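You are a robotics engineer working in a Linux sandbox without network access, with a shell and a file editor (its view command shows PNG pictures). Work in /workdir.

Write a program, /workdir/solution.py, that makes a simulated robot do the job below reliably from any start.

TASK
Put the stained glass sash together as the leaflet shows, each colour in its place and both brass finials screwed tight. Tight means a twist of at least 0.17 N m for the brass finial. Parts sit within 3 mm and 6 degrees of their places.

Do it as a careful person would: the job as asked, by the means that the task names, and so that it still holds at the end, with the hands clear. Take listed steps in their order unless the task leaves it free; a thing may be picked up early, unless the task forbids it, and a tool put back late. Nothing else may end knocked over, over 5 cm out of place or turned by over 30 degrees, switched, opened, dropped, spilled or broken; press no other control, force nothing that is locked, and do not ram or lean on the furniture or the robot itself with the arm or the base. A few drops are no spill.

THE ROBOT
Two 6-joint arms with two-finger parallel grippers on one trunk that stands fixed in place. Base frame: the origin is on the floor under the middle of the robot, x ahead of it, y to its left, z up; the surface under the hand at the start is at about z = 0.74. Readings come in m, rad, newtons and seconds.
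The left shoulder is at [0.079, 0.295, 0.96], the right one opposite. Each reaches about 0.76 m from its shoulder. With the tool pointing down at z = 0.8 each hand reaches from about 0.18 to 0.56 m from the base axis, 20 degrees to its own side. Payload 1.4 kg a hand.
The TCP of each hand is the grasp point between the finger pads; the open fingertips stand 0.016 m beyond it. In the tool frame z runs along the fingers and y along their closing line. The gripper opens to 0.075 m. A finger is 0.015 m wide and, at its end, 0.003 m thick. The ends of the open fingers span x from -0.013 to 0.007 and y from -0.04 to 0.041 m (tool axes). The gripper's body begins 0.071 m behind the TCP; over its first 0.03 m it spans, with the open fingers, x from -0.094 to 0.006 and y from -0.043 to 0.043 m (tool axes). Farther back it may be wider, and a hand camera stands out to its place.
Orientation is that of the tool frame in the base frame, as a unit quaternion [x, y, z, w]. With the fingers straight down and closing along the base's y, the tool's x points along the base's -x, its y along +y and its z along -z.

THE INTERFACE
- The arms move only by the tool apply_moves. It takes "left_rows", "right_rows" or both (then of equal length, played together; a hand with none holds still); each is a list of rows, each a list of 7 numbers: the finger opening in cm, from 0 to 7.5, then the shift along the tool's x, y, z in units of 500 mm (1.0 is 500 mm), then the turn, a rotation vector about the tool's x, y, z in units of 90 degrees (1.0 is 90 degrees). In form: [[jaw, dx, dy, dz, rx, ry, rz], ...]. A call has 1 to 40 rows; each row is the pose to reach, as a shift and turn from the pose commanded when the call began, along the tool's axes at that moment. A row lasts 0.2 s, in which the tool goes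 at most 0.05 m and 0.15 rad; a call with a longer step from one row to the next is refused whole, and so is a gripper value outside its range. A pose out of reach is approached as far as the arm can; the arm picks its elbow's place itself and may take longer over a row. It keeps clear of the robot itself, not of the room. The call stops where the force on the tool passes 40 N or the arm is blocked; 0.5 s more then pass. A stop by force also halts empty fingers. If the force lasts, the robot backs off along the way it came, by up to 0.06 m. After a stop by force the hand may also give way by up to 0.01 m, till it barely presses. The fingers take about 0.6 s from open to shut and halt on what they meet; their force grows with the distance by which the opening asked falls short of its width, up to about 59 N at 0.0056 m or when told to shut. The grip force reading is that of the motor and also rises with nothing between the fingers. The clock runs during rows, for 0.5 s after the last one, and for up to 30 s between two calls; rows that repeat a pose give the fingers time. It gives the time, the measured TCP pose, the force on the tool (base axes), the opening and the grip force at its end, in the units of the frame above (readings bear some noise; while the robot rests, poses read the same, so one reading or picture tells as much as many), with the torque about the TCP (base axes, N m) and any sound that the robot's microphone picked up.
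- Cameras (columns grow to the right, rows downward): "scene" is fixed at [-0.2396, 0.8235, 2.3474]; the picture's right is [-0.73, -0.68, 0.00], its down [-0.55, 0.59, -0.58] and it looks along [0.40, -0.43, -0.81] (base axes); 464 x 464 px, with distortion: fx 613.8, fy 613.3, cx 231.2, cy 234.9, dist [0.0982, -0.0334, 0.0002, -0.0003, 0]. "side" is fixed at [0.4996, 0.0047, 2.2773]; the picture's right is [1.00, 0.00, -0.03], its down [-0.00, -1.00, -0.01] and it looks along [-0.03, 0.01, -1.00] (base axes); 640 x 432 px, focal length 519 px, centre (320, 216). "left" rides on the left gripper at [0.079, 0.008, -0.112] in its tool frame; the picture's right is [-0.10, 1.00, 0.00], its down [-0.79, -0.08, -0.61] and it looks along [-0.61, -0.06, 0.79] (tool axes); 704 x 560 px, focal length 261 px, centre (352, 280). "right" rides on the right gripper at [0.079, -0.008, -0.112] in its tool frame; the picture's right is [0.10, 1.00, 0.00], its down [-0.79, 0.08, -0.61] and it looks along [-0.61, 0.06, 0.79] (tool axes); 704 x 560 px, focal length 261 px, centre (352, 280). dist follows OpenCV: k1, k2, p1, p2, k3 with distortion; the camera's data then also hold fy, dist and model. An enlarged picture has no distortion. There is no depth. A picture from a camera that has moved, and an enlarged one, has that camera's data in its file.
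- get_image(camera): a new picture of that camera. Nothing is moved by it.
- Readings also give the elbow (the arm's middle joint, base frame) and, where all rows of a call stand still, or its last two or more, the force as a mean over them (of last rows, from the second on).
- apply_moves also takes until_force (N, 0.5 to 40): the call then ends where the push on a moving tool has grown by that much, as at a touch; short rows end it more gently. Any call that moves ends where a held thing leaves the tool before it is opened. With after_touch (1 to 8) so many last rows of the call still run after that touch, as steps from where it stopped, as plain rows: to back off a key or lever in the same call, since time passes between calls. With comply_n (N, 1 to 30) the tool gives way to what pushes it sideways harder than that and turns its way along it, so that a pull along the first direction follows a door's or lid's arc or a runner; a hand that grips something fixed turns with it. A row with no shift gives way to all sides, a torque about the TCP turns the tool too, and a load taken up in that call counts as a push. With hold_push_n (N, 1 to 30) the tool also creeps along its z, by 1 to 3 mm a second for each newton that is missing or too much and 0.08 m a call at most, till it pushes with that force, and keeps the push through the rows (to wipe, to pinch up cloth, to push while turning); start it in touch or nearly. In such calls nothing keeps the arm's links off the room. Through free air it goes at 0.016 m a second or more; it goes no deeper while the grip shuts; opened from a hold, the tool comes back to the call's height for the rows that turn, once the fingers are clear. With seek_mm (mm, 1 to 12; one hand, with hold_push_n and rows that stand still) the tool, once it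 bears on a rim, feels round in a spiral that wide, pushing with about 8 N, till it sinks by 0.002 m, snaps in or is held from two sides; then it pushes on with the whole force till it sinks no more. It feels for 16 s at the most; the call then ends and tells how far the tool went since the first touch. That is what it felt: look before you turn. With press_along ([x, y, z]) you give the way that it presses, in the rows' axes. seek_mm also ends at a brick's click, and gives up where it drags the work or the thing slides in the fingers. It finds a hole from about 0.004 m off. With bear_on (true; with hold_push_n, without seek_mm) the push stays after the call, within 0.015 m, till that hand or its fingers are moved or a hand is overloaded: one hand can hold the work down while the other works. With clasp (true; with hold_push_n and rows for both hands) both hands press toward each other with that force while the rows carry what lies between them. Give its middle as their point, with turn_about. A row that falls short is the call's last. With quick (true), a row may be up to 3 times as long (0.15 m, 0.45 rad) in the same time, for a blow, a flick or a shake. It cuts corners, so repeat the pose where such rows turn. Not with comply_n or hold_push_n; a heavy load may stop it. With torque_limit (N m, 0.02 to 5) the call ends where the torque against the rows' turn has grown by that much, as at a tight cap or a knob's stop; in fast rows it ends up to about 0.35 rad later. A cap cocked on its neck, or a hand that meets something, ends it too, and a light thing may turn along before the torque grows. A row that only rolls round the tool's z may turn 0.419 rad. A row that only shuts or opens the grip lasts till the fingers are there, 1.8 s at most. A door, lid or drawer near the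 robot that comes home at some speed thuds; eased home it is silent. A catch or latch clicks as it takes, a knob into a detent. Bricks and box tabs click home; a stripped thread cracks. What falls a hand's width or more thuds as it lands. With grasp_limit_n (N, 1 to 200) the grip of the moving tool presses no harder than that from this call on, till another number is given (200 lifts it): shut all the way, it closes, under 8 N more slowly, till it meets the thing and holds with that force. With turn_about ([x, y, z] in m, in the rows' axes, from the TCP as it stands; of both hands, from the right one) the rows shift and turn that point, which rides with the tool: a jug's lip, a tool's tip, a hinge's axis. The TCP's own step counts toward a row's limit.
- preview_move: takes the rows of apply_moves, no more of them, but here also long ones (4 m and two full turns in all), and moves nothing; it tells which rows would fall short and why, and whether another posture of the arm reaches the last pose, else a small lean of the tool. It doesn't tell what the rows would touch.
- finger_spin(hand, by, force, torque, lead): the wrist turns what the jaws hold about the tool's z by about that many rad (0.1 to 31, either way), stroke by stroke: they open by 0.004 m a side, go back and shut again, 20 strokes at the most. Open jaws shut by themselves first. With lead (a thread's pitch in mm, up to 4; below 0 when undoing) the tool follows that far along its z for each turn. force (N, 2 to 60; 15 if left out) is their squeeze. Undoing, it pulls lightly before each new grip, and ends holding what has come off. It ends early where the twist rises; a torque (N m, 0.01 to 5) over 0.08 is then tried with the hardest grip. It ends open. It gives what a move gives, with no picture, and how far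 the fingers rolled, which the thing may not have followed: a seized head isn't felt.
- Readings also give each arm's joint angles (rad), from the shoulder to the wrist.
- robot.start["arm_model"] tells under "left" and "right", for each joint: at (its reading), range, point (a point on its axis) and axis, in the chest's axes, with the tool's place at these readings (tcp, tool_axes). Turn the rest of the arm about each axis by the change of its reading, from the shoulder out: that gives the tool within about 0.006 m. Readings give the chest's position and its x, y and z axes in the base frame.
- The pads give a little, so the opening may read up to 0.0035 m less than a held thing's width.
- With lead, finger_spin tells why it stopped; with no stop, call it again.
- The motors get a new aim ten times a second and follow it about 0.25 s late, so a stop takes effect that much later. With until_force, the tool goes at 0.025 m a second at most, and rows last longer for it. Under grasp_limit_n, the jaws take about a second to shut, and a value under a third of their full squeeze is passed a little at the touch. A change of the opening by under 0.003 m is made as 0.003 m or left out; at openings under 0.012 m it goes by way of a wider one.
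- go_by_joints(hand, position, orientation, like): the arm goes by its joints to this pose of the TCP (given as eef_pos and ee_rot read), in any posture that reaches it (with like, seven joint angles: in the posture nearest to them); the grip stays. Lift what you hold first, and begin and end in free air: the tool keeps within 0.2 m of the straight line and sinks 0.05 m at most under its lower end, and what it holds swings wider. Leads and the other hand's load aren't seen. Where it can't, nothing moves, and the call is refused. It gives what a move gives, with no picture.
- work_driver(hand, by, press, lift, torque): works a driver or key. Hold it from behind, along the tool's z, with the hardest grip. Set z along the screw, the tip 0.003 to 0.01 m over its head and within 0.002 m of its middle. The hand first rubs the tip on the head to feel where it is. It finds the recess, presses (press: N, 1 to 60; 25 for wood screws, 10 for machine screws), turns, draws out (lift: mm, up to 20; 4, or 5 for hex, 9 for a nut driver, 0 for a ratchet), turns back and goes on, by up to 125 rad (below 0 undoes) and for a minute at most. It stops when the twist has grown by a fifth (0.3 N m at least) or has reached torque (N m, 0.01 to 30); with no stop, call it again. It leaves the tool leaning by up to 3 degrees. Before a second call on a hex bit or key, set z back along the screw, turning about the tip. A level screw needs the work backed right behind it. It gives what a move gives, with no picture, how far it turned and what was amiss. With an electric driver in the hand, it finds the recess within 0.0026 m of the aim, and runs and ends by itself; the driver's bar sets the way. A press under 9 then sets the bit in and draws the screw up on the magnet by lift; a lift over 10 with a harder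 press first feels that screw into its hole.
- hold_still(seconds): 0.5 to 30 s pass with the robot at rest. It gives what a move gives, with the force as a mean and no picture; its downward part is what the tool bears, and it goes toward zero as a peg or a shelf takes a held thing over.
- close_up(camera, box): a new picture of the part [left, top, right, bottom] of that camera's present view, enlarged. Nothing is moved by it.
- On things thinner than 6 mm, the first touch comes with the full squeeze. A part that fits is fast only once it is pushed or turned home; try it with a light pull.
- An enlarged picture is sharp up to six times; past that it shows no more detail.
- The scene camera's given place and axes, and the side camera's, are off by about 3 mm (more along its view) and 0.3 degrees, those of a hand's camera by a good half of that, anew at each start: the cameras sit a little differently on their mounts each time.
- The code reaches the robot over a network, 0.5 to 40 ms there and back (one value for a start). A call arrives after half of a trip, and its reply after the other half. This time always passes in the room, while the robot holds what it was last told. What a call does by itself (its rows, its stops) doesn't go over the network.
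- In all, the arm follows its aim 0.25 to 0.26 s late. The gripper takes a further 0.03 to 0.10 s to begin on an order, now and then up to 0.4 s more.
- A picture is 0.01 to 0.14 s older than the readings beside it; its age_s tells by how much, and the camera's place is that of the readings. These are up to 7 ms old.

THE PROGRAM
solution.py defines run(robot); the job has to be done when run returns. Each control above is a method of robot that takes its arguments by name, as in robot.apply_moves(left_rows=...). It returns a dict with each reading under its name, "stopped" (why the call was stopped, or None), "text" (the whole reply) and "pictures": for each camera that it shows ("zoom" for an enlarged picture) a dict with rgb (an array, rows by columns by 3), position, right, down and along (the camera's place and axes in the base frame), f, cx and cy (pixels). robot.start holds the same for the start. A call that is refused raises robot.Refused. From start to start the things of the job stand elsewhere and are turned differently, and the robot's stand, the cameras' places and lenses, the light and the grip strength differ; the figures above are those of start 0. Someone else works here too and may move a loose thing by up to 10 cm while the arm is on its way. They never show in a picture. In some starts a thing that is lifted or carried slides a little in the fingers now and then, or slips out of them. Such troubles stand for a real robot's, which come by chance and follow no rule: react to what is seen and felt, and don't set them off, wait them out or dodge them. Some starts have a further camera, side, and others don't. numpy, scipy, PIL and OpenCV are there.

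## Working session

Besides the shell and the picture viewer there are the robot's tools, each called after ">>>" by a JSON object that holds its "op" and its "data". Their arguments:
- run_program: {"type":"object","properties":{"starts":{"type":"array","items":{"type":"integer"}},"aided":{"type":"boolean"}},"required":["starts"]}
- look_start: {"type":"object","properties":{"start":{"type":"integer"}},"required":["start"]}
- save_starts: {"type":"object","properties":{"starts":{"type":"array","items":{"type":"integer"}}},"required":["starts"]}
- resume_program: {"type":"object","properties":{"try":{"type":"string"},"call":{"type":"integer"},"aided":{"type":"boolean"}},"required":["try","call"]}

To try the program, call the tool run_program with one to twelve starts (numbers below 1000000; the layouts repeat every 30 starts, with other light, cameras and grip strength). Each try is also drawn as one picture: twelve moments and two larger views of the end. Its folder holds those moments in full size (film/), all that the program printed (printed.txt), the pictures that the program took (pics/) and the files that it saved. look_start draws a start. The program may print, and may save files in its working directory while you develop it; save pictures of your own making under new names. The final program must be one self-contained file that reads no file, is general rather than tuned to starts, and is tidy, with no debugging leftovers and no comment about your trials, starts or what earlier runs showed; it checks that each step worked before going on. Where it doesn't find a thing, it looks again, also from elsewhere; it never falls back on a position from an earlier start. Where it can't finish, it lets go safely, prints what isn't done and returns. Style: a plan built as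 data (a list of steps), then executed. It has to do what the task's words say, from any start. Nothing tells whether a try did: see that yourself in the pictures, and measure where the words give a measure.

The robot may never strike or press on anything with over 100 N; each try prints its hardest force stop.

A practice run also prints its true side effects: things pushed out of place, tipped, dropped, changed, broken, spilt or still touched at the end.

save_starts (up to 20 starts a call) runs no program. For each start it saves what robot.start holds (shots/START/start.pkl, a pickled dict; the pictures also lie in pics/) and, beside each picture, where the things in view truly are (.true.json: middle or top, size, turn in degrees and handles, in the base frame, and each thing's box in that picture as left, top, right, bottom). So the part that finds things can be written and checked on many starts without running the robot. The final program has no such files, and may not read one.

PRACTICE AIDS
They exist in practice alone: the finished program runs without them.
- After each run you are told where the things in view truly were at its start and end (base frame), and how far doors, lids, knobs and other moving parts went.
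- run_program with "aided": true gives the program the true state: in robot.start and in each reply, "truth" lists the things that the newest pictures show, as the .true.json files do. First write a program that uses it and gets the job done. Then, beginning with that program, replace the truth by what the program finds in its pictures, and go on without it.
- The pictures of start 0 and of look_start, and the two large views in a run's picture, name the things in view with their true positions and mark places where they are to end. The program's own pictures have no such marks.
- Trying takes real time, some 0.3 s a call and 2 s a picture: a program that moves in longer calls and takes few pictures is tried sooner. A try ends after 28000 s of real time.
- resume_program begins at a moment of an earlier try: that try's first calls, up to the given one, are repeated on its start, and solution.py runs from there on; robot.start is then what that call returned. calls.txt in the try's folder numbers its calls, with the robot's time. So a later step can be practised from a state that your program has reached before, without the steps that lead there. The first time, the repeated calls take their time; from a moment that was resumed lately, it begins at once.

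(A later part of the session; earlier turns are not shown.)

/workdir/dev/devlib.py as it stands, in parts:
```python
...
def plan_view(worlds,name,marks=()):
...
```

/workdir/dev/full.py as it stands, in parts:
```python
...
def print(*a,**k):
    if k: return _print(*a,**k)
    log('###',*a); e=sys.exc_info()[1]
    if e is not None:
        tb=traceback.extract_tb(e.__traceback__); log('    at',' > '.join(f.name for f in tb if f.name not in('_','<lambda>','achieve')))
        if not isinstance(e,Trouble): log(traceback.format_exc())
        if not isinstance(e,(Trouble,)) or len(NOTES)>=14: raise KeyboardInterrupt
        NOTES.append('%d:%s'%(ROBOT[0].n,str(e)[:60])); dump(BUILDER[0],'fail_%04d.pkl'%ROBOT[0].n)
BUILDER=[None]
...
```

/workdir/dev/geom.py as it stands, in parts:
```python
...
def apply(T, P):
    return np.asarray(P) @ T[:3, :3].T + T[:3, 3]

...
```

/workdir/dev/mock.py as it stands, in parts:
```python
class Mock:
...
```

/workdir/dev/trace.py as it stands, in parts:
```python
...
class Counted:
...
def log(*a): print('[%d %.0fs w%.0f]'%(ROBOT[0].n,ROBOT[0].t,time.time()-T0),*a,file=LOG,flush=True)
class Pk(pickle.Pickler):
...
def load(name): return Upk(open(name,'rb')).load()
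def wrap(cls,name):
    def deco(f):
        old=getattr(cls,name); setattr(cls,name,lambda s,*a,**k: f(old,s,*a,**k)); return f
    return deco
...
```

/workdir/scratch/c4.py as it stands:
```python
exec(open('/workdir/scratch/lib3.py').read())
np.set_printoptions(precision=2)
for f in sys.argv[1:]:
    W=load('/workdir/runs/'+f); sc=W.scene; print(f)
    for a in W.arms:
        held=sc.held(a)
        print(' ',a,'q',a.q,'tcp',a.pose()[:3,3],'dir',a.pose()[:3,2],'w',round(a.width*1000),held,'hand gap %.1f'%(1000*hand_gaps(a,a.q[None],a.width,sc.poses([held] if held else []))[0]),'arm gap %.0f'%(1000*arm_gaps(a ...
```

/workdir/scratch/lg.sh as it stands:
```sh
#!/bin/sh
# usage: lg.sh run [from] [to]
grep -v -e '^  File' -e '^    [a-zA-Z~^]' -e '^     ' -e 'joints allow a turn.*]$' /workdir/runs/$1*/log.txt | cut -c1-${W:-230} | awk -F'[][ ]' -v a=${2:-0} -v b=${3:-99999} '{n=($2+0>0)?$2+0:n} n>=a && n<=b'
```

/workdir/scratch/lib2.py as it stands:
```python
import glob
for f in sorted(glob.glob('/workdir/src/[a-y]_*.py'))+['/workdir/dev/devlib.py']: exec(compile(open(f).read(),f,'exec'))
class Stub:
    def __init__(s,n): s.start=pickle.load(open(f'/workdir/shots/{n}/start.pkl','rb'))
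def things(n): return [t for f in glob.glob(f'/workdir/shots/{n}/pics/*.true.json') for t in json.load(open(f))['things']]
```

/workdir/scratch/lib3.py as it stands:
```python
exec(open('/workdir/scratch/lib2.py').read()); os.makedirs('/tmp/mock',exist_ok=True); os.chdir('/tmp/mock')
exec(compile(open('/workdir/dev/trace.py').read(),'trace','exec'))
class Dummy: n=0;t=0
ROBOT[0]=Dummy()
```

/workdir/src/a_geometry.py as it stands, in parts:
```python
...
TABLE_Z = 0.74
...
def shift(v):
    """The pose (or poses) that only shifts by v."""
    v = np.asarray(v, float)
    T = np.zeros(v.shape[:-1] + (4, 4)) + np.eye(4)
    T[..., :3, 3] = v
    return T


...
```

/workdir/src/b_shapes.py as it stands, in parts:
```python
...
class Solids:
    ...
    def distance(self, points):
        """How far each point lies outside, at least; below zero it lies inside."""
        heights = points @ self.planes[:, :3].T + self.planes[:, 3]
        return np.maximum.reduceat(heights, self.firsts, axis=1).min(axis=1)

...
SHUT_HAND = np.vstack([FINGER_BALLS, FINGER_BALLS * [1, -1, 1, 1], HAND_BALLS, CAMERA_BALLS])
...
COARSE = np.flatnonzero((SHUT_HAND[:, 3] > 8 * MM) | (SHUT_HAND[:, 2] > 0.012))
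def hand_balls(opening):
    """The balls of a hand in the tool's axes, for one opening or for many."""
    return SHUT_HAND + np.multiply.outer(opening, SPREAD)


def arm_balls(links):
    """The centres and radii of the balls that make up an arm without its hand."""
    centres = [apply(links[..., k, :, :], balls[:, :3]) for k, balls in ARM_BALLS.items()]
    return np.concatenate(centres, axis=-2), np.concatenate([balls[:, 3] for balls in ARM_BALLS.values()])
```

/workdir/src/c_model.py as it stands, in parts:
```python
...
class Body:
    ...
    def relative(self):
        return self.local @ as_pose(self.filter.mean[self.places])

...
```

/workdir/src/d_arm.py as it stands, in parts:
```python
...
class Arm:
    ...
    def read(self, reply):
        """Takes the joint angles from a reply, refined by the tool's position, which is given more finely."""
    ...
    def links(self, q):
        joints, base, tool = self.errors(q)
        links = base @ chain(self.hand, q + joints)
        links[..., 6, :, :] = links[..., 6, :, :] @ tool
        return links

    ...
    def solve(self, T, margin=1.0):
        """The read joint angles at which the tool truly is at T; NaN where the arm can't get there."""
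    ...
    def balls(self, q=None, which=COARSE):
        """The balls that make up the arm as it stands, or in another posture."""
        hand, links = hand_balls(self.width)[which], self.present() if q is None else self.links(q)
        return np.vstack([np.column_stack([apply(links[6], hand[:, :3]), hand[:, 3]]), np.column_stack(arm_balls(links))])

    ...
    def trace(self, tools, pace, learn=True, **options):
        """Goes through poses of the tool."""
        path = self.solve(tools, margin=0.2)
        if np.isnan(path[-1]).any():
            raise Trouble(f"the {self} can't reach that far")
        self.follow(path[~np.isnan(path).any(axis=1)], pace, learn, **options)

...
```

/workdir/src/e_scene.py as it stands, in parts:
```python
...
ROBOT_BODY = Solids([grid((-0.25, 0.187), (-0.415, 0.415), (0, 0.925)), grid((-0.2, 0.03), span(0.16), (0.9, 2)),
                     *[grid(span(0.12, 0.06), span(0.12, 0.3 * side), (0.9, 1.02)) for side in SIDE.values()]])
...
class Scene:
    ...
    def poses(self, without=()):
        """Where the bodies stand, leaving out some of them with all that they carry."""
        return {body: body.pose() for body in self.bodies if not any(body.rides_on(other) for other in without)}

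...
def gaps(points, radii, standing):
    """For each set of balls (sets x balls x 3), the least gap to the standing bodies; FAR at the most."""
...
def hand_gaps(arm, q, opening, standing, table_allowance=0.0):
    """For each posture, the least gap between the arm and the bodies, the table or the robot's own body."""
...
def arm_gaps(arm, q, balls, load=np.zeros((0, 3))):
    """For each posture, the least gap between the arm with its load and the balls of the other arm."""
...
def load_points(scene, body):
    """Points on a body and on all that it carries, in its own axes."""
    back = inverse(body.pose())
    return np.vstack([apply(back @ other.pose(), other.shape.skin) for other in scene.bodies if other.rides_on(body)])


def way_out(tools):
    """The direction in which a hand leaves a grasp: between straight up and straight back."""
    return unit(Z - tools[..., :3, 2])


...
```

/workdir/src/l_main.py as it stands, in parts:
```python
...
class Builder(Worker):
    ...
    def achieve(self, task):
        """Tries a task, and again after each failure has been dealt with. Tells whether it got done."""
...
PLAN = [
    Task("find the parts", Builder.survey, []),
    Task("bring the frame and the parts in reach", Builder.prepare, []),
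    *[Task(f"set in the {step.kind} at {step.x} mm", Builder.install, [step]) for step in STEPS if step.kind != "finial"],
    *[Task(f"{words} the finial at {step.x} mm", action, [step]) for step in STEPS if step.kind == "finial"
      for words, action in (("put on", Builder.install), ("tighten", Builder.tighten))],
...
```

```bash
cd /workdir; cat scratch/m2.py dev/mock.py; python scratch/c4.py 025_start141/fail_0147.pkl 025_start141/fail_0695.pkl 025_start135/fail_0069.pkl 025_start146/fail_0069.pkl 025_start143/fail_0227.pkl
```

```text
exec(open('/workdir/scratch/lib2.py').read()); os.makedirs('/tmp/mock',exist_ok=True); os.chdir('/tmp/mock')
for f in ['/workdir/dev/mock.py','/workdir/dev/trace.py',sys.argv[1]]: exec(compile(open(f).read(),f,'exec'))
def dump(*a): pass
m=Mock(int(sys.argv[2])); START=int(sys.argv[2]); STIFFNESS=STIFFNESS*1e3
@wrap(Worker,'take')
def _(old,s,way): m.width_of=lambda h: float(way.grasp.widths); old(s,way)
_load=load
def load(n):
    W=_load(n)
    for a in W.arms: m.q[a.hand]=a.q; a.aim=a.q; a.lags*=1e-3
    return W
t=time.time(); run(m); print(m.calls,m.rows,m.pics,time.time()-t)
class Mock:
    class Refused(Exception): pass
    def __init__(s,n):
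        s.start=pickle.load(open(f'/workdir/shots/{n}/start.pkl','rb')); s.start['truth']=things(n)
        s.q={h:np.delete(s.start[h+'_joint angles'],2) for h in SIDE}; s.w={h:.075 for h in SIDE}; s.calls=0; s.rows=0; s.pics=0; s.width_of=lambda h:0.02
    def reply(s,**k):
        s.calls+=1; r=dict(stopped=None,text='',t=0,**k)
        for h in SIDE:
            r[h+'_joint angles']=np.insert(s.q[h],2,0).tolist(); r[h+'_eef_pos']=chain(h,s.q[h])[6,:3,3].tolist(); r[h+'_grip_width']=s.w[h]
            r[h+'_gripper_force']=0; r[h+'_mean force']=r[h+'_wrist_force']=r[h+'_wrist_torque']=[0,0,0]
        return r
    def apply_moves(s,left_rows=None,right_rows=None,**k):
        for h,rows in (('left',left_rows),('right',right_rows)):
            if rows is None: continue
            assert 1<=len(rows)<=40; T0=chain(h,s.q[h])[6]; P=T0; s.rows+=len(rows)
            for r in rows:
                assert 0<=r[0]<=7.5
                T=T0@as_pose(np.array(r[1:])*np.repeat([.5,np.pi/2],3)); d=as_twist(inverse(P)@T); P=T
                d=d/(3 if k.get("quick") else 1); assert np.linalg.norm(d[:3])<=.05 and (np.linalg.norm(d[3:])<=.15 or np.linalg.norm(d[3:5])<1e-3 and abs(d[5])<.419),d
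            s.q[h]=joints_for(h,T); assert not np.isnan(s.q[h]).any(); s.w[h]=r[0]/100 if r[0]>0 else s.width_of(h)
        return s.reply()
    def go_by_joints(s,hand,position,orientation,like): s.q[hand]=joints_for(hand,pose(position,Rotation.from_quat(orientation))); return s.reply()
    def hold_still(s,seconds): return s.reply()
    def finger_spin(s,**k): r=s.reply(); r['stopped']='tight'; return r
    def get_image(s,camera): s.pics+=1; return s.reply(pictures={camera:s.start['pictures'][camera]})
    def close_up(s,camera,box): s.pics+=1; return s.reply(pictures={'zoom':s.start['pictures'][camera]})
def fit(scene,views,bodies,**k): return {b:.6 for b in bodies}
def overlay(*a,**k): pass
FRICTION*=1e-3
025_start141/fail_0147.pkl
  left hand q [-0.5   0.67  1.68  0.74  1.72 -0.44] tcp [0.36 0.52 0.8 ] dir [ 0.    0.16 -0.99] w 33 None hand gap 22.5 arm gap 535 rest arm gap 490
  right hand q [-0.6  -0.11  1.3   1.45  1.57 -0.  ] tcp [ 0.28 -0.45  1.13] dir [ 0.35 -0.25 -0.9 ] w 43 None hand gap 30.0 arm gap 535 rest arm gap 535
025_start141/fail_0695.pkl
  left hand q [ 0.17  0.6   2.1   0.83  1.66 -0.21] tcp [0.26 0.28 0.77] dir [-0.31  0.14 -0.94] w 23 finial hand gap 8.7 arm gap 488 rest arm gap 489
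  right hand q [-0.6  -0.11  1.29  1.46  1.58  0.  ] tcp [ 0.27 -0.45  1.13] dir [ 0.35 -0.26 -0.9 ] w 36 None hand gap 30.0 arm gap 488 rest arm gap 488
025_start135/fail_0069.pkl
  left hand q [ 0.85  0.75  1.69  0.67  1.57 -0.79] tcp [0.34 0.06 0.77] dir [-0.01  0.02 -1.  ] w 29 head rail hand gap 10.0 arm gap 149 rest arm gap 517
  right hand q [-0.21  0.51  1.99  0.59  1.75  1.01] tcp [ 0.39 -0.36  0.79] dir [ 0.06 -0.17 -0.98] w 36 None hand gap 17.8 arm gap 149 rest arm gap 324
025_start146/fail_0069.pkl
  left hand q [ 0.95  1.07  1.02  0.73  1.38 -0.6 ] tcp [ 0.36 -0.13  0.77] dir [ 0.01 -0.33 -0.94] w 29 head rail hand gap 9.2 arm gap 89 rest arm gap 520
  right hand q [-0.32  0.29  1.97  0.79  1.16  0.06] tcp [ 0.36 -0.33  0.87] dir [ 0.19  0.35 -0.92] w 36 None hand gap 23.3 arm gap 89 rest arm gap 256
025_start143/fail_0227.pkl
  left hand q [ 0.86  0.62  1.07  1.11  1.2  -0.81] tcp [ 0.36 -0.07  0.96] dir [-0.06 -0.42 -0.91] w 36 None hand gap 28.2 arm gap 241 rest arm gap 484
  right hand q [-0.6  -0.09  1.29  1.45  1.57  0.  ] tcp [ 0.3  -0.45  1.14] dir [ 0.44 -0.29 -0.85] w 43 None hand gap 30.0 arm gap 241 rest arm gap 242
```

```bash
cd /workdir; cat > scratch/r1.py <<'E'
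# r1.py run/state_pkl [ntasks] : replay in the mock from a logged state
exec(open('/workdir/scratch/lib2.py').read()); os.makedirs('/tmp/mock',exist_ok=True); os.chdir('/tmp/mock')
for f in ['/workdir/dev/mock.py','/workdir/dev/trace.py','/workdir/dev/full.py']: exec(compile(open(f).read(),f,'exec'))
def dump(*a): pass
STIFFNESS=STIFFNESS*1e3
@wrap(Worker,'take')
def _(old,s,way): m.width_of=lambda h: float(way.grasp.widths); old(s,way)
@wrap(Worker,'twist')
def _(old,s,arm,*a): m.width_of=lambda h:.024; old(s,arm,*a); return True
def resume(name):
    global m
    m=Mock(int(name.split('start')[1].split('/')[0])%30); ROBOT[0]=Counted(m); W=BUILDER[0]=load('/workdir/runs/'+name); NOTES.clear()
    for a in W.arms: m.q[a.hand]=a.q; m.w[a.hand]=a.width; a.aim=a.q; a.lags*=1e-3
    return W
if __name__=='__main__' and len(sys.argv)>1 and sys.argv[1].endswith('pkl'):
    W=resume(sys.argv[1])
    for k in range(int(sys.argv[2]) if len(sys.argv)>2 else 1):
        if W.done<len(PLAN): log('TASK',W.done,PLAN[W.done].words); W.achieve(PLAN[W.done]); W.done+=1
E
cat > scratch/n1.py <<'E'
import sys; args=sys.argv[1:]; sys.argv=sys.argv[:1]
exec(open('/workdir/scratch/r1.py').read())
_fp=find_path; CASES=[]
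def find_path(scene,arm,goal):
    t=time.process_time()
    try: r=_fp(scene,arm,goal); log('   path',arm,'%.1fs'%(time.process_time()-t),len(r)); return r
    except NoWay:
        held=scene.held(arm); st=scene.poses([held] if held else []); q=np.array([arm.q,goal])
        log('   NOWAY',arm,q,'gaps',hand_gaps(arm,q,arm.width,st)*1000,'arm',arm_gaps(arm,q,arm.other.balls())*1000,'tcp',arm.links(q)[:,6,:3,3],'%.1fs'%(time.process_time()-t))
        Pk(open('/workdir/scratch/noway_%s.pkl'%NAME.replace('/','_')[4:-4],'wb')).dump((scene,arm,goal)); raise SystemExit
for NAME in args:
    W=resume(NAME); print('=====',NAME,file=sys.stdout)
    try: W.achieve(PLAN[W.done])
    except SystemExit: pass
E
ls runs/025_start141/state* runs/025_start135/state* runs/025_start143/state* runs/025_start146/state* | sed 's/runs.025_//' | tr '\n' ' '; export OMP_NUM_THREADS=1; timeout 550 python scratch/n1.py 025_start141/state_0146.pkl 025_start141/state_0685.pkl  2>&1 | grep -v -e look -e settle | cut -c1-250
```

```text
start135/state_0000.pkl start135/state_0040.pkl start135/state_0141.pkl start135/state_0185.pkl start135/state_0212.pkl start135/state_0260.pkl start135/state_0304.pkl start135/state_0357.pkl start135/state_0408.pkl start135/state_0440.pkl start141/state_0000.pkl start141/state_0054.pkl start141/state_0146.pkl start141/state_0177.pkl start141/state_0205.pkl start141/state_0233.pkl start141/state_0276.pkl start141/state_0318.pkl start141/state_0357.pkl start141/state_0387.pkl start141/state_0433.pkl start141/state_0461.pkl start141/state_0491.pkl start141/state_0522.pkl start141/state_0559.pkl start141/state_0587.pkl start141/state_0685.pkl start143/state_0000.pkl start143/state_0048.pkl start143/state_0183.pkl start143/state_0226.pkl start143/state_0259.pkl start143/state_0293.pkl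 start143/state_0339.pkl start143/state_0383.pkl start143/state_0429.pkl start143/state_0458.pkl start143/state_0495.pkl start143/state_0541.pkl start143/state_0578.pkl start143/state_0962.pkl start146/state_0000.pkl start146/state_0035.pkl start146/state_0165.pkl start146/state_0197.pkl start146/state_0238.pkl start146/state_0307.pkl start146/state_0346.pkl start146/state_0466.pkl start146/state_0512.pkl start146/state_0543.pkl start146/state_0585.pkl start146/state_0616.pkl start146/state_0649.pkl start146/state_0688.pkl start146/state_0723.pkl start146/state_0749.pkl start146/state_0840.pkl start146/state_0873.pkl start146/state_0979.pkl start146/state_1053.pkl ===== 025_start141/state_0146.pkl
[0 0s w0] take upright left hand grasp [   0.    0.  115. -176.    0.   39.]  at [35.1 38.1 82.8]
[0 0s w0]    path right hand 0.1s 135
[1 0s w8]    NOWAY left hand [[-0.5   0.67  1.68  0.74  1.72 -0.44]
 [-0.13  0.24  1.83  1.17  2.01  1.75]] gaps [22.2  4.3] arm [535.48 511.69] tcp [[0.36 0.52 0.8 ]
 [0.35 0.37 0.9 ]] 7.8s
===== 025_start141/state_0685.pkl
[0 0s w8] site (38,0,-269) bad 0 0s finL~
[0 0s w8] CARRY finial to (28,3,-267)
[1 0s w8]    path right hand 0.0s 70
[2 0s w8] take finial left hand grasp [ -10.    1.    4.  -98.   18. -140.] rough at [24.3 28.7 75.2]
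[2 0s w9]    path left hand 0.4s 97
[8 0s w9]   width 24.0 force 0
[9 0s w21]    NOWAY left hand [[ 0.17  0.57  2.11  0.84  1.66 -0.2 ]
 [ 1.02  0.86  1.5   1.07  1.82 -0.7 ]] gaps [ 6.82 20.62] arm [489.02 214.77] tcp [[0.25 0.28 0.77]
 [0.28 0.04 0.78]] 11.8s
```

```bash
cd /workdir; cat > scratch/n2.py <<'E'
exec(open('/workdir/scratch/lib3.py').read())
for f in sys.argv[1:]:
    scene,arm,goal=load('/workdir/scratch/'+f); held=scene.held(arm); st=scene.poses([held] if held else [])
    ld=apply(held.relative(), load_points(scene, held)) if held else np.zeros((0,3))
    for name,q0 in (('start',arm.q),('goal',goal)):
        T=arm.links(q0)[6]
        for way in (Z,way_out(T)):
            q=arm.solve(shift(np.arange(0,.13,.015)[:,None]*way)@T); ok=~np.isnan(q).any(axis=1); q=q[ok]
            if not len(q): print(name,'unreachable',q0); continue
            links=arm.links(q); c,r=arm_balls(links); P=np.concatenate([apply(links[:,6],hand_balls(arm.width)[:,:3]),c],axis=1); R=np.r_[SHUT_HAND[:,3],r]
            own=(ROBOT_BODY.distance(P[:,COARSE].reshape(-1,3)).reshape(len(q),-1)-R[COARSE]).min(axis=1)
            print(name,way,ok.astype(int),'dist',np.linalg.norm(q-q0,axis=1)); print('   own',(own*1000).round(0),'table',((P[...,2]-R).min(axis=1)-TABLE_Z).round(3)*1000)
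            for b,Tb in st.items():
                g=gaps(P,R,{b:Tb}); gl=gaps(apply(links[:,6],ld),0,{b:Tb}) if held else g*0+1
                if min(g.min(),gl.min())<.02: print('   ',b,(g*1000).round(0),'load',(gl*1000).round(0))
            if held: print('   load own',(ROBOT_BODY.distance(apply(links[:,6],ld).reshape(-1,3)).reshape(len(q),-1).min(axis=1)*1000).round(0),'load table',((apply(links[:,6],ld)[...,2].min(axis=1)-TABLE_Z)*1000).round(0))
E
python scratch/n2.py noway_start141_state_0685.pkl; timeout 550 python scratch/n1.py 025_start135/state_0040.pkl 025_start146/state_0035.pkl 025_start143/state_0226.pkl 2>&1 | grep -v -e look -e settle | cut -c1-250
```

```text
start [0. 0. 1.] [1 1 1 1 1 1 1 1 1] dist [0.   0.07 0.14 0.21 0.28 0.34 0.41 0.48 0.55]
   own [ 7.  7.  7. 16. 31. 46. 50. 50. 50.] table [ 18.  33.  48.  63.  78.  93. 108. 123. 138.]
   load own [40. 40. 40. 40. 40. 40. 40. 40. 40.] load table [ 12.  27.  42.  57.  72.  87. 102. 117. 132.]
start [ 0.16 -0.07  0.98] [1 1 1 1 1 1 1 1 1] dist [0.   0.07 0.14 0.21 0.28 0.36 0.43 0.5  0.57]
   own [ 7.  9. 12. 15. 30. 45. 60. 67. 69.] table [ 18.  32.  47.  62.  77.  91. 106. 121. 136.]
   load own [40. 43. 45. 48. 50. 52. 55. 57. 59.] load table [ 12.  27.  41.  56.  71.  86. 101. 115. 130.]
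goal [0. 0. 1.] [1 1 1 1 1 1 1 1 1] dist [0.   0.05 0.11 0.16 0.22 0.27 0.33 0.39 0.46]
   own [21. 21. 21. 21. 21. 21. 21. 21. 21.] table [ 26.  41.  56.  71.  86. 101. 116. 131. 146.]
   load own [79. 79. 79. 79. 79. 79. 79. 79. 79.] load table [ 20.  35.  50.  65.  80.  95. 110. 125. 140.]
goal [-0.04 -0.17  0.98] [1 1 1 1 1 1 1 1 1] dist [0.   0.06 0.12 0.18 0.25 0.31 0.38 0.46 0.54]
   own [21. 20. 20. 19. 18. 18. 17. 17. 16.] table [ 26.  40.  55.  70.  85.  99. 114. 129. 144.]
   load own [79. 79. 78. 78. 77. 77. 76. 75. 75.] load table [ 20.  35.  50.  64.  79.  94. 109. 123. 138.]
===== 025_start135/state_0040.pkl
[0 0s w7] site (37,-8,90) bad 1 5s croR heaL racR racL fraR!
[0 0s w9] site (37,-4,90) bad 1 5s heaR racR racL fraL
[0 0s w12] site (37,-5,80) bad 1 5s heaR racR racL fraR!
[0 0s w14] site (39,-1,80) bad 1 4s heaR racR racL fraL
[0 0s w17] site (37,-1,90) bad 1 5s croR heaL racR racL fraL
[0 0s w21] site (34,-8,90) bad 1 6s croR heaR finL~ racR racL fraR!
[0 0s w24] site (36,-3,80) bad 1 6s croL heaR racR racL fraR!
[0 0s w29] site (34,-4,90) bad 1 10s croR croL heaR finR racR racL fraR!
[0 0s w29] CARRY cross bar to (40,-38,-70)
[0 0s w29] take cross bar right hand grasp [-19.   0.  24.   0. 170.   0.]  at [ 48.3 -15.   74.7]
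[0 0s w29]    path right hand 0.0s 89
[6 0s w29]   width 20.0 force 0
[7 0s w30]    path right hand 1.6s 83
[14 0s w30]   down at (40,-38,-70)
[14 0s w30] CARRY head rail to (36,42,64)
[14 0s w30] take head rail left hand grasp [-88.   0.  22.   0. 180.   0.]  at [33.9 -3.5 75. ]
[14 0s w30]    path left hand 0.1s 87
[20 0s w30]   width 30.0 force 0
[21 0s w45]    NOWAY left hand [[ 0.84  0.73  1.68  0.68  1.58 -0.79]
 [-0.26  0.39  2.23  0.47  1.56  0.88]] gaps [17.51 25.55] arm [152.81 478.29] tcp [[0.35 0.05 0.77]
 [0.32 0.34 0.78]] 28.4s
===== 025_start146/state_0035.pkl
[0 0s w51] site (37,-6,90) bad 0.01 5s croR heaL finL~ finL racR fraL
[0 0s w51] CARRY cross bar to (58,-26,76)
[0 0s w51] take cross bar right hand grasp [-15.   0.  23. 180.  -0.   8.]  at [ 57.9 -19.6  74.7]
[0 0s w51]    path right hand 0.2s 105
[6 0s w51]   width 20.0 force 0
[7 0s w52]    path right hand 0.0s 27
[14 0s w52]   down at (58,-26,76)
[14 0s w52] CARRY head rail to (46,38,-22)
[14 0s w52] take head rail left hand grasp [-97.   0.  21.   0. 150.   0.]  at [ 37.2 -29.3  75. ]
[14 0s w52]    path right hand 0.3s 89
[15 0s w52]    path left hand 1.1s 110
[21 0s w52]   width 30.0 force 0
[22 0s w59]    path left hand 13.8s 129
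[29 0s w59]   down at (46,38,-22)
[29 0s w59] CARRY finial to (45,30,-12)
[29 0s w59] take finial left hand grasp [-11.   1.  16. -80.  62. -80.] rough at [30.1 -1.1 75.3]
[29 0s w61]    path left hand 4.1s 112
[35 0s w62]   width 32.0 force 0
[36 0s w66]    path left hand 4.9s 123
[42 0s w66]   down at (45,30,3)
[42 0s w68] site (37,-6,90) bad 0.01 3s finL racR fraL
[42 0s w68] CARRY finial to (28,-7,-100)
[42 0s w68] take finial left hand grasp [-11.   0.   8.   0.  90.   0.]  at [37.7 -1.7 75.2]
[42 0s w71]    path left hand 4.3s 120
[48 0s w71]   width 24.0 force 0
[49 0s w71]    path left hand 0.1s 17
[56 0s w71]   down at (28,-7,-100)
[56 0s w71] CARRY rack to (50,-45,86)
[56 0s w71] take rack right hand grasp [ -21.   60.   27. -180.    0.    0.]  at [ 53.6 -46.8  75. ]
[56 0s w72]    path right hand 1.7s 57
[62 0s w72]   width 17.3 force 0
[69 0s w72]   down at (50,-45,86)
[69 0s w72] CARRY frame to (37,-6,90)
[69 0s w72] take frame left hand grasp [134.   0. 140. 110. 110. -30.]  at [ 47.2 -17.4  83.7]
[69 0s w73]    path left hand 0.6s 66
[75 0s w73]   width 27.0 force 0
[83 0s w73]   down at (37,-6,90)
===== 025_start143/state_0226.pkl
[0 0s w73] take upright left hand grasp [  0.   0. 115.   0. 155.   0.]  at [51.  39.9 82.8]
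[0 0s w75]    path right hand 3.7s 133
[1 0s w82]    NOWAY left hand [[ 0.86  0.62  1.07  1.11  1.2  -0.81]
 [-0.11  0.79  1.    1.33  2.    1.66]] gaps [27.99  6.04] arm [241.33 511.42] tcp [[ 0.36 -0.07  0.96]
 [ 0.51  0.39  0.9 ]] 14.2s
```

```bash
cd /workdir; sed -i 's/np.arange(0,.13,.015)/np.arange(0,.3,.02)/' scratch/n2.py; python scratch/n2.py noway_start135_state_0040.pkl | cut -c1-200
```

```text
start [0. 0. 1.] [1 1 1 1 1 1 1 1 1 1 1 1 0 0 0] dist [0.   0.08 0.15 0.23 0.31 0.4  0.48 0.57 0.67 0.77 0.88 1.  ]
   own [ 98.  98.  98.  98.  98.  98.  98.  98.  98.  98.  98. 110.] table [ 17.  37.  57.  77.  97. 117. 137. 157. 177. 197. 217. 217.]
   load own [124. 124. 124. 124. 124. 124. 124. 124. 124. 124. 124. 124.] load table [ 11.  31.  51.  71.  91. 111. 131. 151. 171. 191. 211. 231.]
start [ 0. -0.  1.] [1 1 1 1 1 1 1 1 1 1 1 1 0 0 0] dist [0.   0.08 0.15 0.23 0.31 0.4  0.48 0.57 0.67 0.77 0.88 1.  ]
   own [ 98.  98.  98.  98.  98.  98.  98.  98.  98.  98.  98. 110.] table [ 17.  37.  57.  77.  97. 117. 137. 157. 177. 197. 217. 217.]
   load own [124. 124. 124. 124. 124. 124. 124. 124. 124. 124. 124. 124.] load table [ 11.  31.  51.  71.  91. 111. 131. 151. 171. 191. 211. 231.]
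goal [0. 0. 1.] [1 1 1 1 1 1 1 1 1 1 1 1 1 0 0] dist [0.   0.1  0.21 0.31 0.41 0.5  0.6  0.7  0.8  0.9  1.   1.1  1.21]
   own [ 73.  73.  73.  73.  73.  73.  76.  86.  86.  86.  96. 100. 109.] table [ 25.  45.  65.  85. 105. 125. 145. 165. 185. 205. 224. 224. 224.]
   load own [93. 93. 93. 93. 93. 93. 93. 93. 93. 93. 93. 93. 93.] load table [ 19.  39.  59.  79.  99. 119. 139. 160. 180. 200. 220. 240. 260.]
goal [0. 0. 1.] [1 1 1 1 1 1 1 1 1 1 1 1 1 0 0] dist [0.   0.1  0.21 0.31 0.41 0.5  0.6  0.7  0.8  0.9  1.   1.1  1.21]
   own [ 73.  73.  73.  73.  73.  73.  76.  86.  86.  86.  96. 100. 109.] table [ 25.  45.  65.  85. 105. 125. 145. 165. 185. 205. 224. 224. 224.]
   load own [93. 93. 93. 93. 93. 93. 93. 93. 93. 93. 93. 93. 93.] load table [ 19.  39.  59.  79.  99. 119. 139. 160. 180. 200. 220. 240. 260.]
```

```bash
cd /workdir; sh scratch/lg.sh 025_start120 50 100 | grep -v overview | cut -c1-220; echo; sh scratch/lg.sh 025_start143 88 135 | cut -c1-220; echo; sh scratch/lg.sh 025_start128 48 100 | cut -c1-220
```

```text
[52 123s w427]   look r head rail 0.67 d[-0.2 -0.  -0.   0.   0.1 -0. ]
[58 129s w436]   look r head rail 0.67 d[ 0.4 -0.4  0.  -0.   0.   0.1]
[58 129s w436]   down at (48,-44,-175)
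[58 129s w436] CARRY finial to (36,21,76)
[58 129s w436] take finial left hand grasp [-11.   0.   8.   0.  85.   0.]  at [38.4 18.  75.2]
[60 133s w440]   look l finial 0.51 d[ 0.  -0.9 -0.2  0.3 -0.  -0. ]
[62 135s w444]   look l finial 0.48/0.48 d[ 0.  -0.2  0.  -0.4  0.  -0. ]
[63 137s w445]   settle 0 [-0.05 -0.03  0.02] -> [-0.05 -0.03  0.02] [0.22 0.18 0.04]
[64 138s w446]   width 23.5 force 59
[66 141s w451]    ! apply_moves stopped in row 4 (left hand): the held thing left the tool; the commanded pose is now the measured one
[66 141s w452] ### Couldn't bring the frame and the parts in reach yet: the left hand was stopped: stopped in row 4 (left hand): the held thing left the tool; the commanded pose is now the measured one.
[66 141s w452]     at prepare > carry > travel > follow > send
[70 171s w556]   LOST lr finial 0.00/0.00/0.00/0.00 d[ 0.  0. -0.  0.  0.  0.]
[74 176s w564]   prove finial True [45. 19.] 39
[74 176s w566] site (36,-3,90) bad 0 1s racL fraL
[74 176s w566] CARRY rack to (55,30,-248)
[74 176s w566] take rack left hand grasp [ 21.  60.  27.   0. 180.   0.]  at [63.6 29.8 75. ]
[76 186s w580]   look l rack 0.62 d[ 0.2 -0.  -0.  -0.   0.  -0.1]
[78 188s w584]   look l rack 0.61 d[ 0.  -0.2 -0.  -0.   0.   0.1]
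[79 190s w585]   settle 0 [ 0.67 -0.28  0.63] -> [ 0.67 -0.28  0.63] [ 0.01 -0.11 -0.08]
[80 192s w587]   width 19.7 force 15
[88 206s w608]   look l rack 0.53 d[-0.2  0.5  0.   0.  -0.  -0.2]
[88 206s w608]   down at (55,30,-248)
[88 206s w608] CARRY frame to (36,-3,90)
[89 213s w613] take frame left hand grasp [134.   0. 140. 110. 110. -30.]  at [51.7  2.4 83.7]
[91 219s w624]   look l frame 0.70 d[ 1.2 -2.6  0.  -0.   0.   0.2]
[93 221s w627]   look l frame 0.68 d[ 0.4  0.3  0.  -0.   0.  -0.1]
[94 223s w628]   settle 0 [ 0.6  -0.83  0.72] -> [ 0.6  -0.83  0.72] [0.06 0.04 0.11]
[95 224s w629]   width 26.7 force 59

[88 177s w635]   width 29.4 force 50
[91 185s w647]   look r head rail 0.68 d[ 0.2 -0.2  0.1 -0.   0.1 -0.1]
[97 191s w655]   look r head rail 0.68 d[-0.1  0.3  0.   0.   0.   0.1]
[97 191s w655]   down at (44,-48,-37)
[97 191s w655] CARRY finial to (48,-5,-263)
[97 191s w655] take finial right hand grasp [-11.   0.   8.   0.  85.   0.]  at [ 53.6 -17.   75.2]
[99 195s w660]   look r finial 0.53 d[ 0.  -0.8  0.1  0.5  0.   0. ]
[101 197s w663]   look r finial 0.55 d[-0.   0.1 -0.   0.1  0.   0. ]
[102 198s w664]   settle 0 [-0.31  0.27 -1.91] -> [-0.31  0.27 -1.91] [-0.02  0.15  0.21]
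[103 199s w665]   width 23.6 force 51
[105 202s w668]    ! apply_moves stopped in row 4 (right hand): the held thing left the tool; the commanded pose is now the measured one
[105 202s w668] ### Couldn't bring the frame and the parts in reach yet: the right hand was stopped: stopped in row 4 (right hand): the held thing left the tool; the commanded pose is now the measured one.
[105 202s w668]     at prepare > carry > travel > follow > send
[111 213s w687]   LOST lr finial 0.03/0.04/0.01/0.05 d[0. 0. 0. 0. 0. 0.]
[113 219s w693]  overview left hand 0.54 ['finial']
[114 219s w695]   prove finial True [ 52. -18.] 48
[114 219s w698] site (36,-3,80) bad 0 2s finL~ finL~ fraR
[114 219s w698] CARRY finial to (39,47,-220)
[114 219s w698] take finial left hand grasp [-9.  5. 16. 85. 35. 35.] rough at [ 52.5 -17.5  75.2]
[117 229s w712]   look l finial 0.41/0.42/0.41/0.42 d[ 0.  -0.1  0.2 -0.9 -0.   0. ]
[119 232s w722]   look l finial 0.43/0.43/0.43/0.43 d[ 0.  -0.3  0.2 -0.6 -0.   0. ]
[123 238s w725]   settle 3 [ 1.37  0.46 -2.99] -> [-0.13 -0.7   0.27] [ 0.1  -0.13 -0.3 ]
[124 240s w727]   width 31.4 force 51
[133 267s w794]   look l finial 0.41/0.40/0.40/0.40 d[-0.  -0.3 -0.2  0.7 -0.   0. ]
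[133 267s w794]   down at (39,47,-220)
[133 267s w799] site (36,-3,80) bad 0 1s finL~ fraR
[133 267s w799] CARRY finial to (50,-3,-77)
[133 267s w799] take finial left hand grasp [ -9.  -1.   3. -14.  45.  -6.] rough at [68.6 27.2 75.2]
[135 278s w822]   look l finial 0.55 d[ 0.   0.8 -0.3 -0.   0.  -0. ]

[48 87s w305]   look l cross bar 0.61 d[ 0.1  0.3  0.  -0.   0.   0.1]
[48 87s w305]   down at (38,44,-192)
[48 87s w317] site (37,-4,90) bad 0 2s heaR finR~ fraL
[48 87s w317] CARRY head rail to (40,-56,24)
[48 87s w317] take head rail right hand grasp [ -92.    0.   22. -180.    0.    0.]  at [32.6 -6.6 75. ]
[50 95s w324]   look r head rail 0.70 d[ 1.1 -0.6 -0.   0.  -0.   0.1]
[52 97s w331]   LOST r head rail 0.00/0.02/0.01/0.02 d[0. 0. 0. 0. 0. 0.]
[52 97s w332] ### Couldn't bring the frame and the parts in reach yet: the head rail isn't where it was.
[52 97s w332]     at prepare > carry > take > locate
[56 116s w393]   LOST r head rail 0.01/0.01/0.01/0.00 d[0. 0. 0. 0. 0. 0.]
[58 121s w400]  overview left hand 0.59 ['head rail']
[64 127s w416]  overview right hand 0.65 ['head rail']
[65 127s w422]   prove head rail True [ 26. -12.] 71
[65 127s w427] site (37,-4,90) bad 0 1s finR fraR
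[65 127s w427] CARRY finial to (38,-49,-108)
[65 127s w427] take finial right hand grasp [ -11.    0.    6. -122.    0. -133.]  at [ 39.6 -13.1  75.3]
[67 133s w434]   look r finial 0.41/0.46/0.43/0.46 d[ 0.  -1.3  2.5 -0.3 -0.   0. ]
[69 135s w439]   look r finial 0.47/0.47/0.48/0.47 d[ 0. -0. -0.  0. -0.  0.]
[73 139s w441]   settle 3 [ 1.16  1.47 -0.7 ] -> [-0.12 -0.19  0.83] [ 0.18 -0.17  0.04]
[74 140s w442]   width 23.1 force 58
[76 149s w484]    ! apply_moves stopped in row 5 (right hand): the held thing left the tool; the commanded pose is now the measured one
[76 149s w484] ### Couldn't bring the frame and the parts in reach yet: the right hand was stopped: stopped in row 5 (right hand): the held thing left the tool; the commanded pose is now the measured one.
[76 149s w484]     at prepare > carry > travel > follow > send
[82 162s w510]   LOST lr finial 0.00/0.01/0.02/0.01 d[0. 0. 0. 0. 0. 0.]
[84 168s w518]  overview left hand 0.58 ['finial']
[85 168s w520]   prove finial True [ 37. -11.] 50
[85 168s w525] site (37,-4,90) bad 0 1s finR fraR
[85 168s w525] CARRY finial to (36,-53,-78)
[85 168s w525] take finial right hand grasp [-11.   0.   8.   0.  90.   0.]  at [ 37.4 -11.2  75.2]
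[87 179s w546]   look r finial 0.40/0.52 d[ 0.  -0.8  2.5 -0.  -0.   0. ]
[89 181s w548]   look r finial 0.55 d[ 0.  -0.2  0.3 -0.4 -0.   0. ]
[90 182s w549]   settle 0 [ 0.7   0.78 -0.37] -> [ 0.7   0.78 -0.37] [0.18 0.08 0.04]
[91 183s w550]   width 24.1 force 58
[94 194s w582]   look r finial 0.52 d[-0.2 -0.   0.2 -0.3 -1.1 -0. ]
[100 200s w590]   look r finial 0.51 d[-0.   0.  -0.1 -0.3  0.  -0. ]
[100 200s w590]   down at (36,-53,-78)
[100 200s w590] CARRY frame to (37,-4,90)
[100 200s w590] take frame right hand grasp [-134.    0.  140.  110.  110.  -30.]  at [47.5 -8.9 83.7]
```

```bash
cd /workdir; sh scratch/lg.sh 025_start123 30 375 | grep -e site -e CARRY -e TASK -e '###' -e down | cut -c1-150 | uniq -f3 | head -50; echo; sh scratch/lg.sh 025_start130 30 103 | grep -e site -e CARRY -e TASK -e '###' -e down -e take -e width| cut -c1-150 | head -50
```

```text
[39 67s w260] TASK 1 bring the frame and the parts in reach
[39 67s w302] site (37,2,90) bad 0.01 4s heaR finL fraL
[39 67s w302] CARRY head rail to (26,2,87)
[54 105s w367]   down at (26,2,87)
[54 105s w367] CARRY finial to (33,56,-7)
[70 129s w423] ### Couldn't bring the frame and the parts in reach yet: the finial isn't where it was.
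[70 129s w423]     at prepare > carry > set_down > locate
[97 168s w514] site (37,2,90) bad 1 2s fraL
[97 168s w538] site (37,4,80) bad 1 2s fraL
[97 168s w549] site (37,-0,90) bad 1 2s fraR
[97 168s w557] site (37,1,80) bad 1 2s fraR
[97 168s w565] site (34,2,90) bad 1 2s fraL
[97 168s w576] site (37,2,70) bad 1 2s heaR fraL
[97 168s w582] site (34,-0,90) bad 1 2s fraL
[97 168s w582] CARRY frame to (37,2,-90)
[114 232s w657]   down at (37,2,89)
[114 232s w657] TASK 2 set in the upright at -43.7 mm
[145 279s w742] TASK 3 set in the upright at 43.7 mm
[174 334s w857] TASK 4 set in the blue pane at 87.4 mm
[216 386s w947] TASK 5 set in the red pane at 0 mm
[250 443s w1031] TASK 6 set in the blue pane at -87.4 mm
[302 519s w1164] TASK 7 set in the cross bar at -87.4 mm
[338 574s w1263] TASK 8 set in the cross bar at 0 mm
[369 630s w1355] TASK 9 set in the cross bar at 87.4 mm
[369 630s w1357] site (37,2,89) bad 1 1s 
[369 630s w1362] site (37,2,90) bad 1 1s fraL
[369 630s w1371] site (37,-0,90) bad 1 1s fraR
[369 630s w1375] site (37,1,80) bad 1 1s fraL
[369 630s w1378] site (37,4,80) bad 1 1s fraL
[369 630s w1380] site (34,2,90) bad 1 2s heaR fraL
[369 630s w1382] site (36,1,-260) bad 1 2s heaL fraR
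[369 630s w1383] site (37,2,89) bad 1 1s 
[369 630s w1390] site (37,2,90) bad 1 1s fraL
[369 630s w1395] site (37,-0,90) bad 1 1s fraR
[369 630s w1402] site (37,1,80) bad 1 2s fraL
[369 630s w1408] site (37,4,80) bad 1 1s fraL
[369 630s w1415] site (34,2,90) bad 1 2s heaR fraL
[369 630s w1421] site (36,1,-260) bad 1 2s heaR fraR
[369 630s w1422] site (37,2,89) bad 1 1s 
[369 630s w1422] site (37,2,89) bad 1 0s 
[369 630s w1423] site (37,2,90) bad 1 1s fraL
[369 630s w1426] site (37,-0,90) bad 1 1s fraR
[369 630s w1430] site (37,1,80) bad 1 1s fraL
[369 630s w1433] site (37,4,80) bad 1 1s fraL
[369 630s w1437] site (34,2,90) bad 1 2s heaR fraL
[369 630s w1441] site (36,1,-260) bad 1 2s heaR fraR
[369 630s w1441] ### Couldn't set in the cross bar at 87.4 mm yet: no hand can bring a cross bar to its seat.
[369 630s w1442] site (37,2,89) bad 1 1s 
[369 630s w1451] site (37,2,90) bad 1 1s fraL
[369 630s w1458] site (37,-0,90) bad 1 1s fraR

[39 99s w437] TASK 1 bring the frame and the parts in reach
[39 99s w455] site (37,2,90) bad 14 2s croL~ croR heaR racR
[39 99s w462] site (37,5,90) bad 14 2s croL~ croL heaR racR
[39 99s w464] CARRY cross bar to (40,42,-225)
[39 99s w464] take cross bar left hand grasp [  1.  -3.  23.   0. 179.  14.] rough at [54.4  8.4 74.7]
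[49 123s w488]   width 18.8 force 52
[58 149s w560]   down at (40,42,-225)
[58 149s w565] site (37,2,90) bad 14 1s croR heaR racR
[58 149s w570] site (37,4,90) bad 14 1s croR heaR racR
[58 149s w577] site (37,6,90) bad 14 1s croR heaR racR
[58 149s w577] CARRY cross bar to (44,-30,32)
[58 149s w577] take cross bar right hand grasp [-26.   0.  21.   0. 145.   0.]  at [45.3 13.2 74.7]
[64 164s w593]   width 19.1 force 52
[73 177s w612]   down at (44,-30,31)
[73 177s w612] CARRY head rail to (50,-12,-74)
[73 177s w612] take head rail right hand grasp [ -32.    0.   22. -180.    0.    0.]  at [44.5 -6.1 75. ]
[79 185s w622]   width 29.7 force 52
[88 195s w642]   down at (50,-12,-74)
[88 195s w642] CARRY rack to (54,-38,-243)
[88 195s w642] take rack right hand grasp [ -21.   60.   27. -180.    0.    0.]  at [ 54.9 -37.7  75. ]
[94 209s w663]   width 19.8 force 9
[102 217s w674]   down at (55,-38,-243)
[102 217s w674] TASK 2 set in the upright at -43.7 mm
[102 217s w675] site (37,2,90) bad 14 1s 
[102 217s w679] site (37,2,90) bad 14 1s 
[102 217s w682] site (37,5,90) bad 14 1s 
[102 217s w685] site (37,2,90) bad 14 1s 
[102 217s w688] site (37,2,90) bad 14 1s 
[102 217s w691] site (37,5,90) bad 14 1s 
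[102 217s w693] site (37,2,90) bad 14 1s 
[102 217s w694] site (37,2,90) bad 14 1s 
[102 217s w695] site (37,5,90) bad 14 1s 
[102 217s w695] ### Couldn't set in the upright at -43.7 mm yet: no hand can bring a upright to its seat.
[102 217s w696] site (37,2,90) bad 14 1s 
[102 217s w696] site (37,2,90) bad 14 1s 
[102 217s w698] site (37,5,90) bad 14 1s 
[102 217s w700] site (37,2,90) bad 14 1s 
[102 217s w701] site (37,2,90) bad 14 1s 
[102 217s w703] site (37,5,90) bad 14 1s 
[102 217s w704] site (37,2,90) bad 14 1s 
[102 217s w704] site (37,2,90) bad 14 1s 
[102 217s w705] site (37,5,90) bad 14 1s 
[102 217s w706] ### Couldn't set in the upright at -43.7 mm yet: no hand can bring a upright to its seat.
[102 217s w706] site (37,2,90) bad 14 1s 
[102 217s w708] site (37,2,90) bad 14 1s 
[102 217s w709] site (37,5,90) bad 14 1s 
[102 217s w711] site (37,2,90) bad 14 1s 
[102 217s w712] site (37,2,90) bad 14 1s 
[102 217s w715] site (37,5,90) bad 14 1s 
[102 217s w718] site (37,2,90) bad 14 1s 
```

```bash
cd /workdir; cat > scratch/pv.py <<'E'
exec(open('/workdir/scratch/lib3.py').read())
plan_view([(f,load('/workdir/runs/'+f).scene.poses()) for f in sys.argv[1:]],'/workdir/scratch/a.png')
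E
ls runs/025_start123/*.pkl runs/025_start130/*.pkl | sed 's/runs.025_//' | tr '\n' ' '; python scratch/pv.py $(cd runs; ls 025_start123/state_00[3-6]*.pkl | head -1) 025_start123/fail_0369.pkl $(cd runs; ls 025_start130/state_00[3-6]*.pkl | head -1) 025_start130/fail_0102.pkl 025_start135/state_0040.pkl 025_start135/fail_0440.pkl
```

```text
start123/fail_0070.pkl start123/fail_0369.pkl start123/loc_0070.pkl start123/loc_0074.pkl start123/state_0000.pkl start123/state_0039.pkl start123/state_0114.pkl start123/state_0145.pkl start123/state_0174.pkl start123/state_0216.pkl start123/state_0250.pkl start123/state_0302.pkl start123/state_0338.pkl start123/state_0369.pkl start123/state_0371.pkl start130/fail_0102.pkl start130/state_0000.pkl start130/state_0039.pkl start130/state_0102.pkl start130/state_0104.pkl 
```

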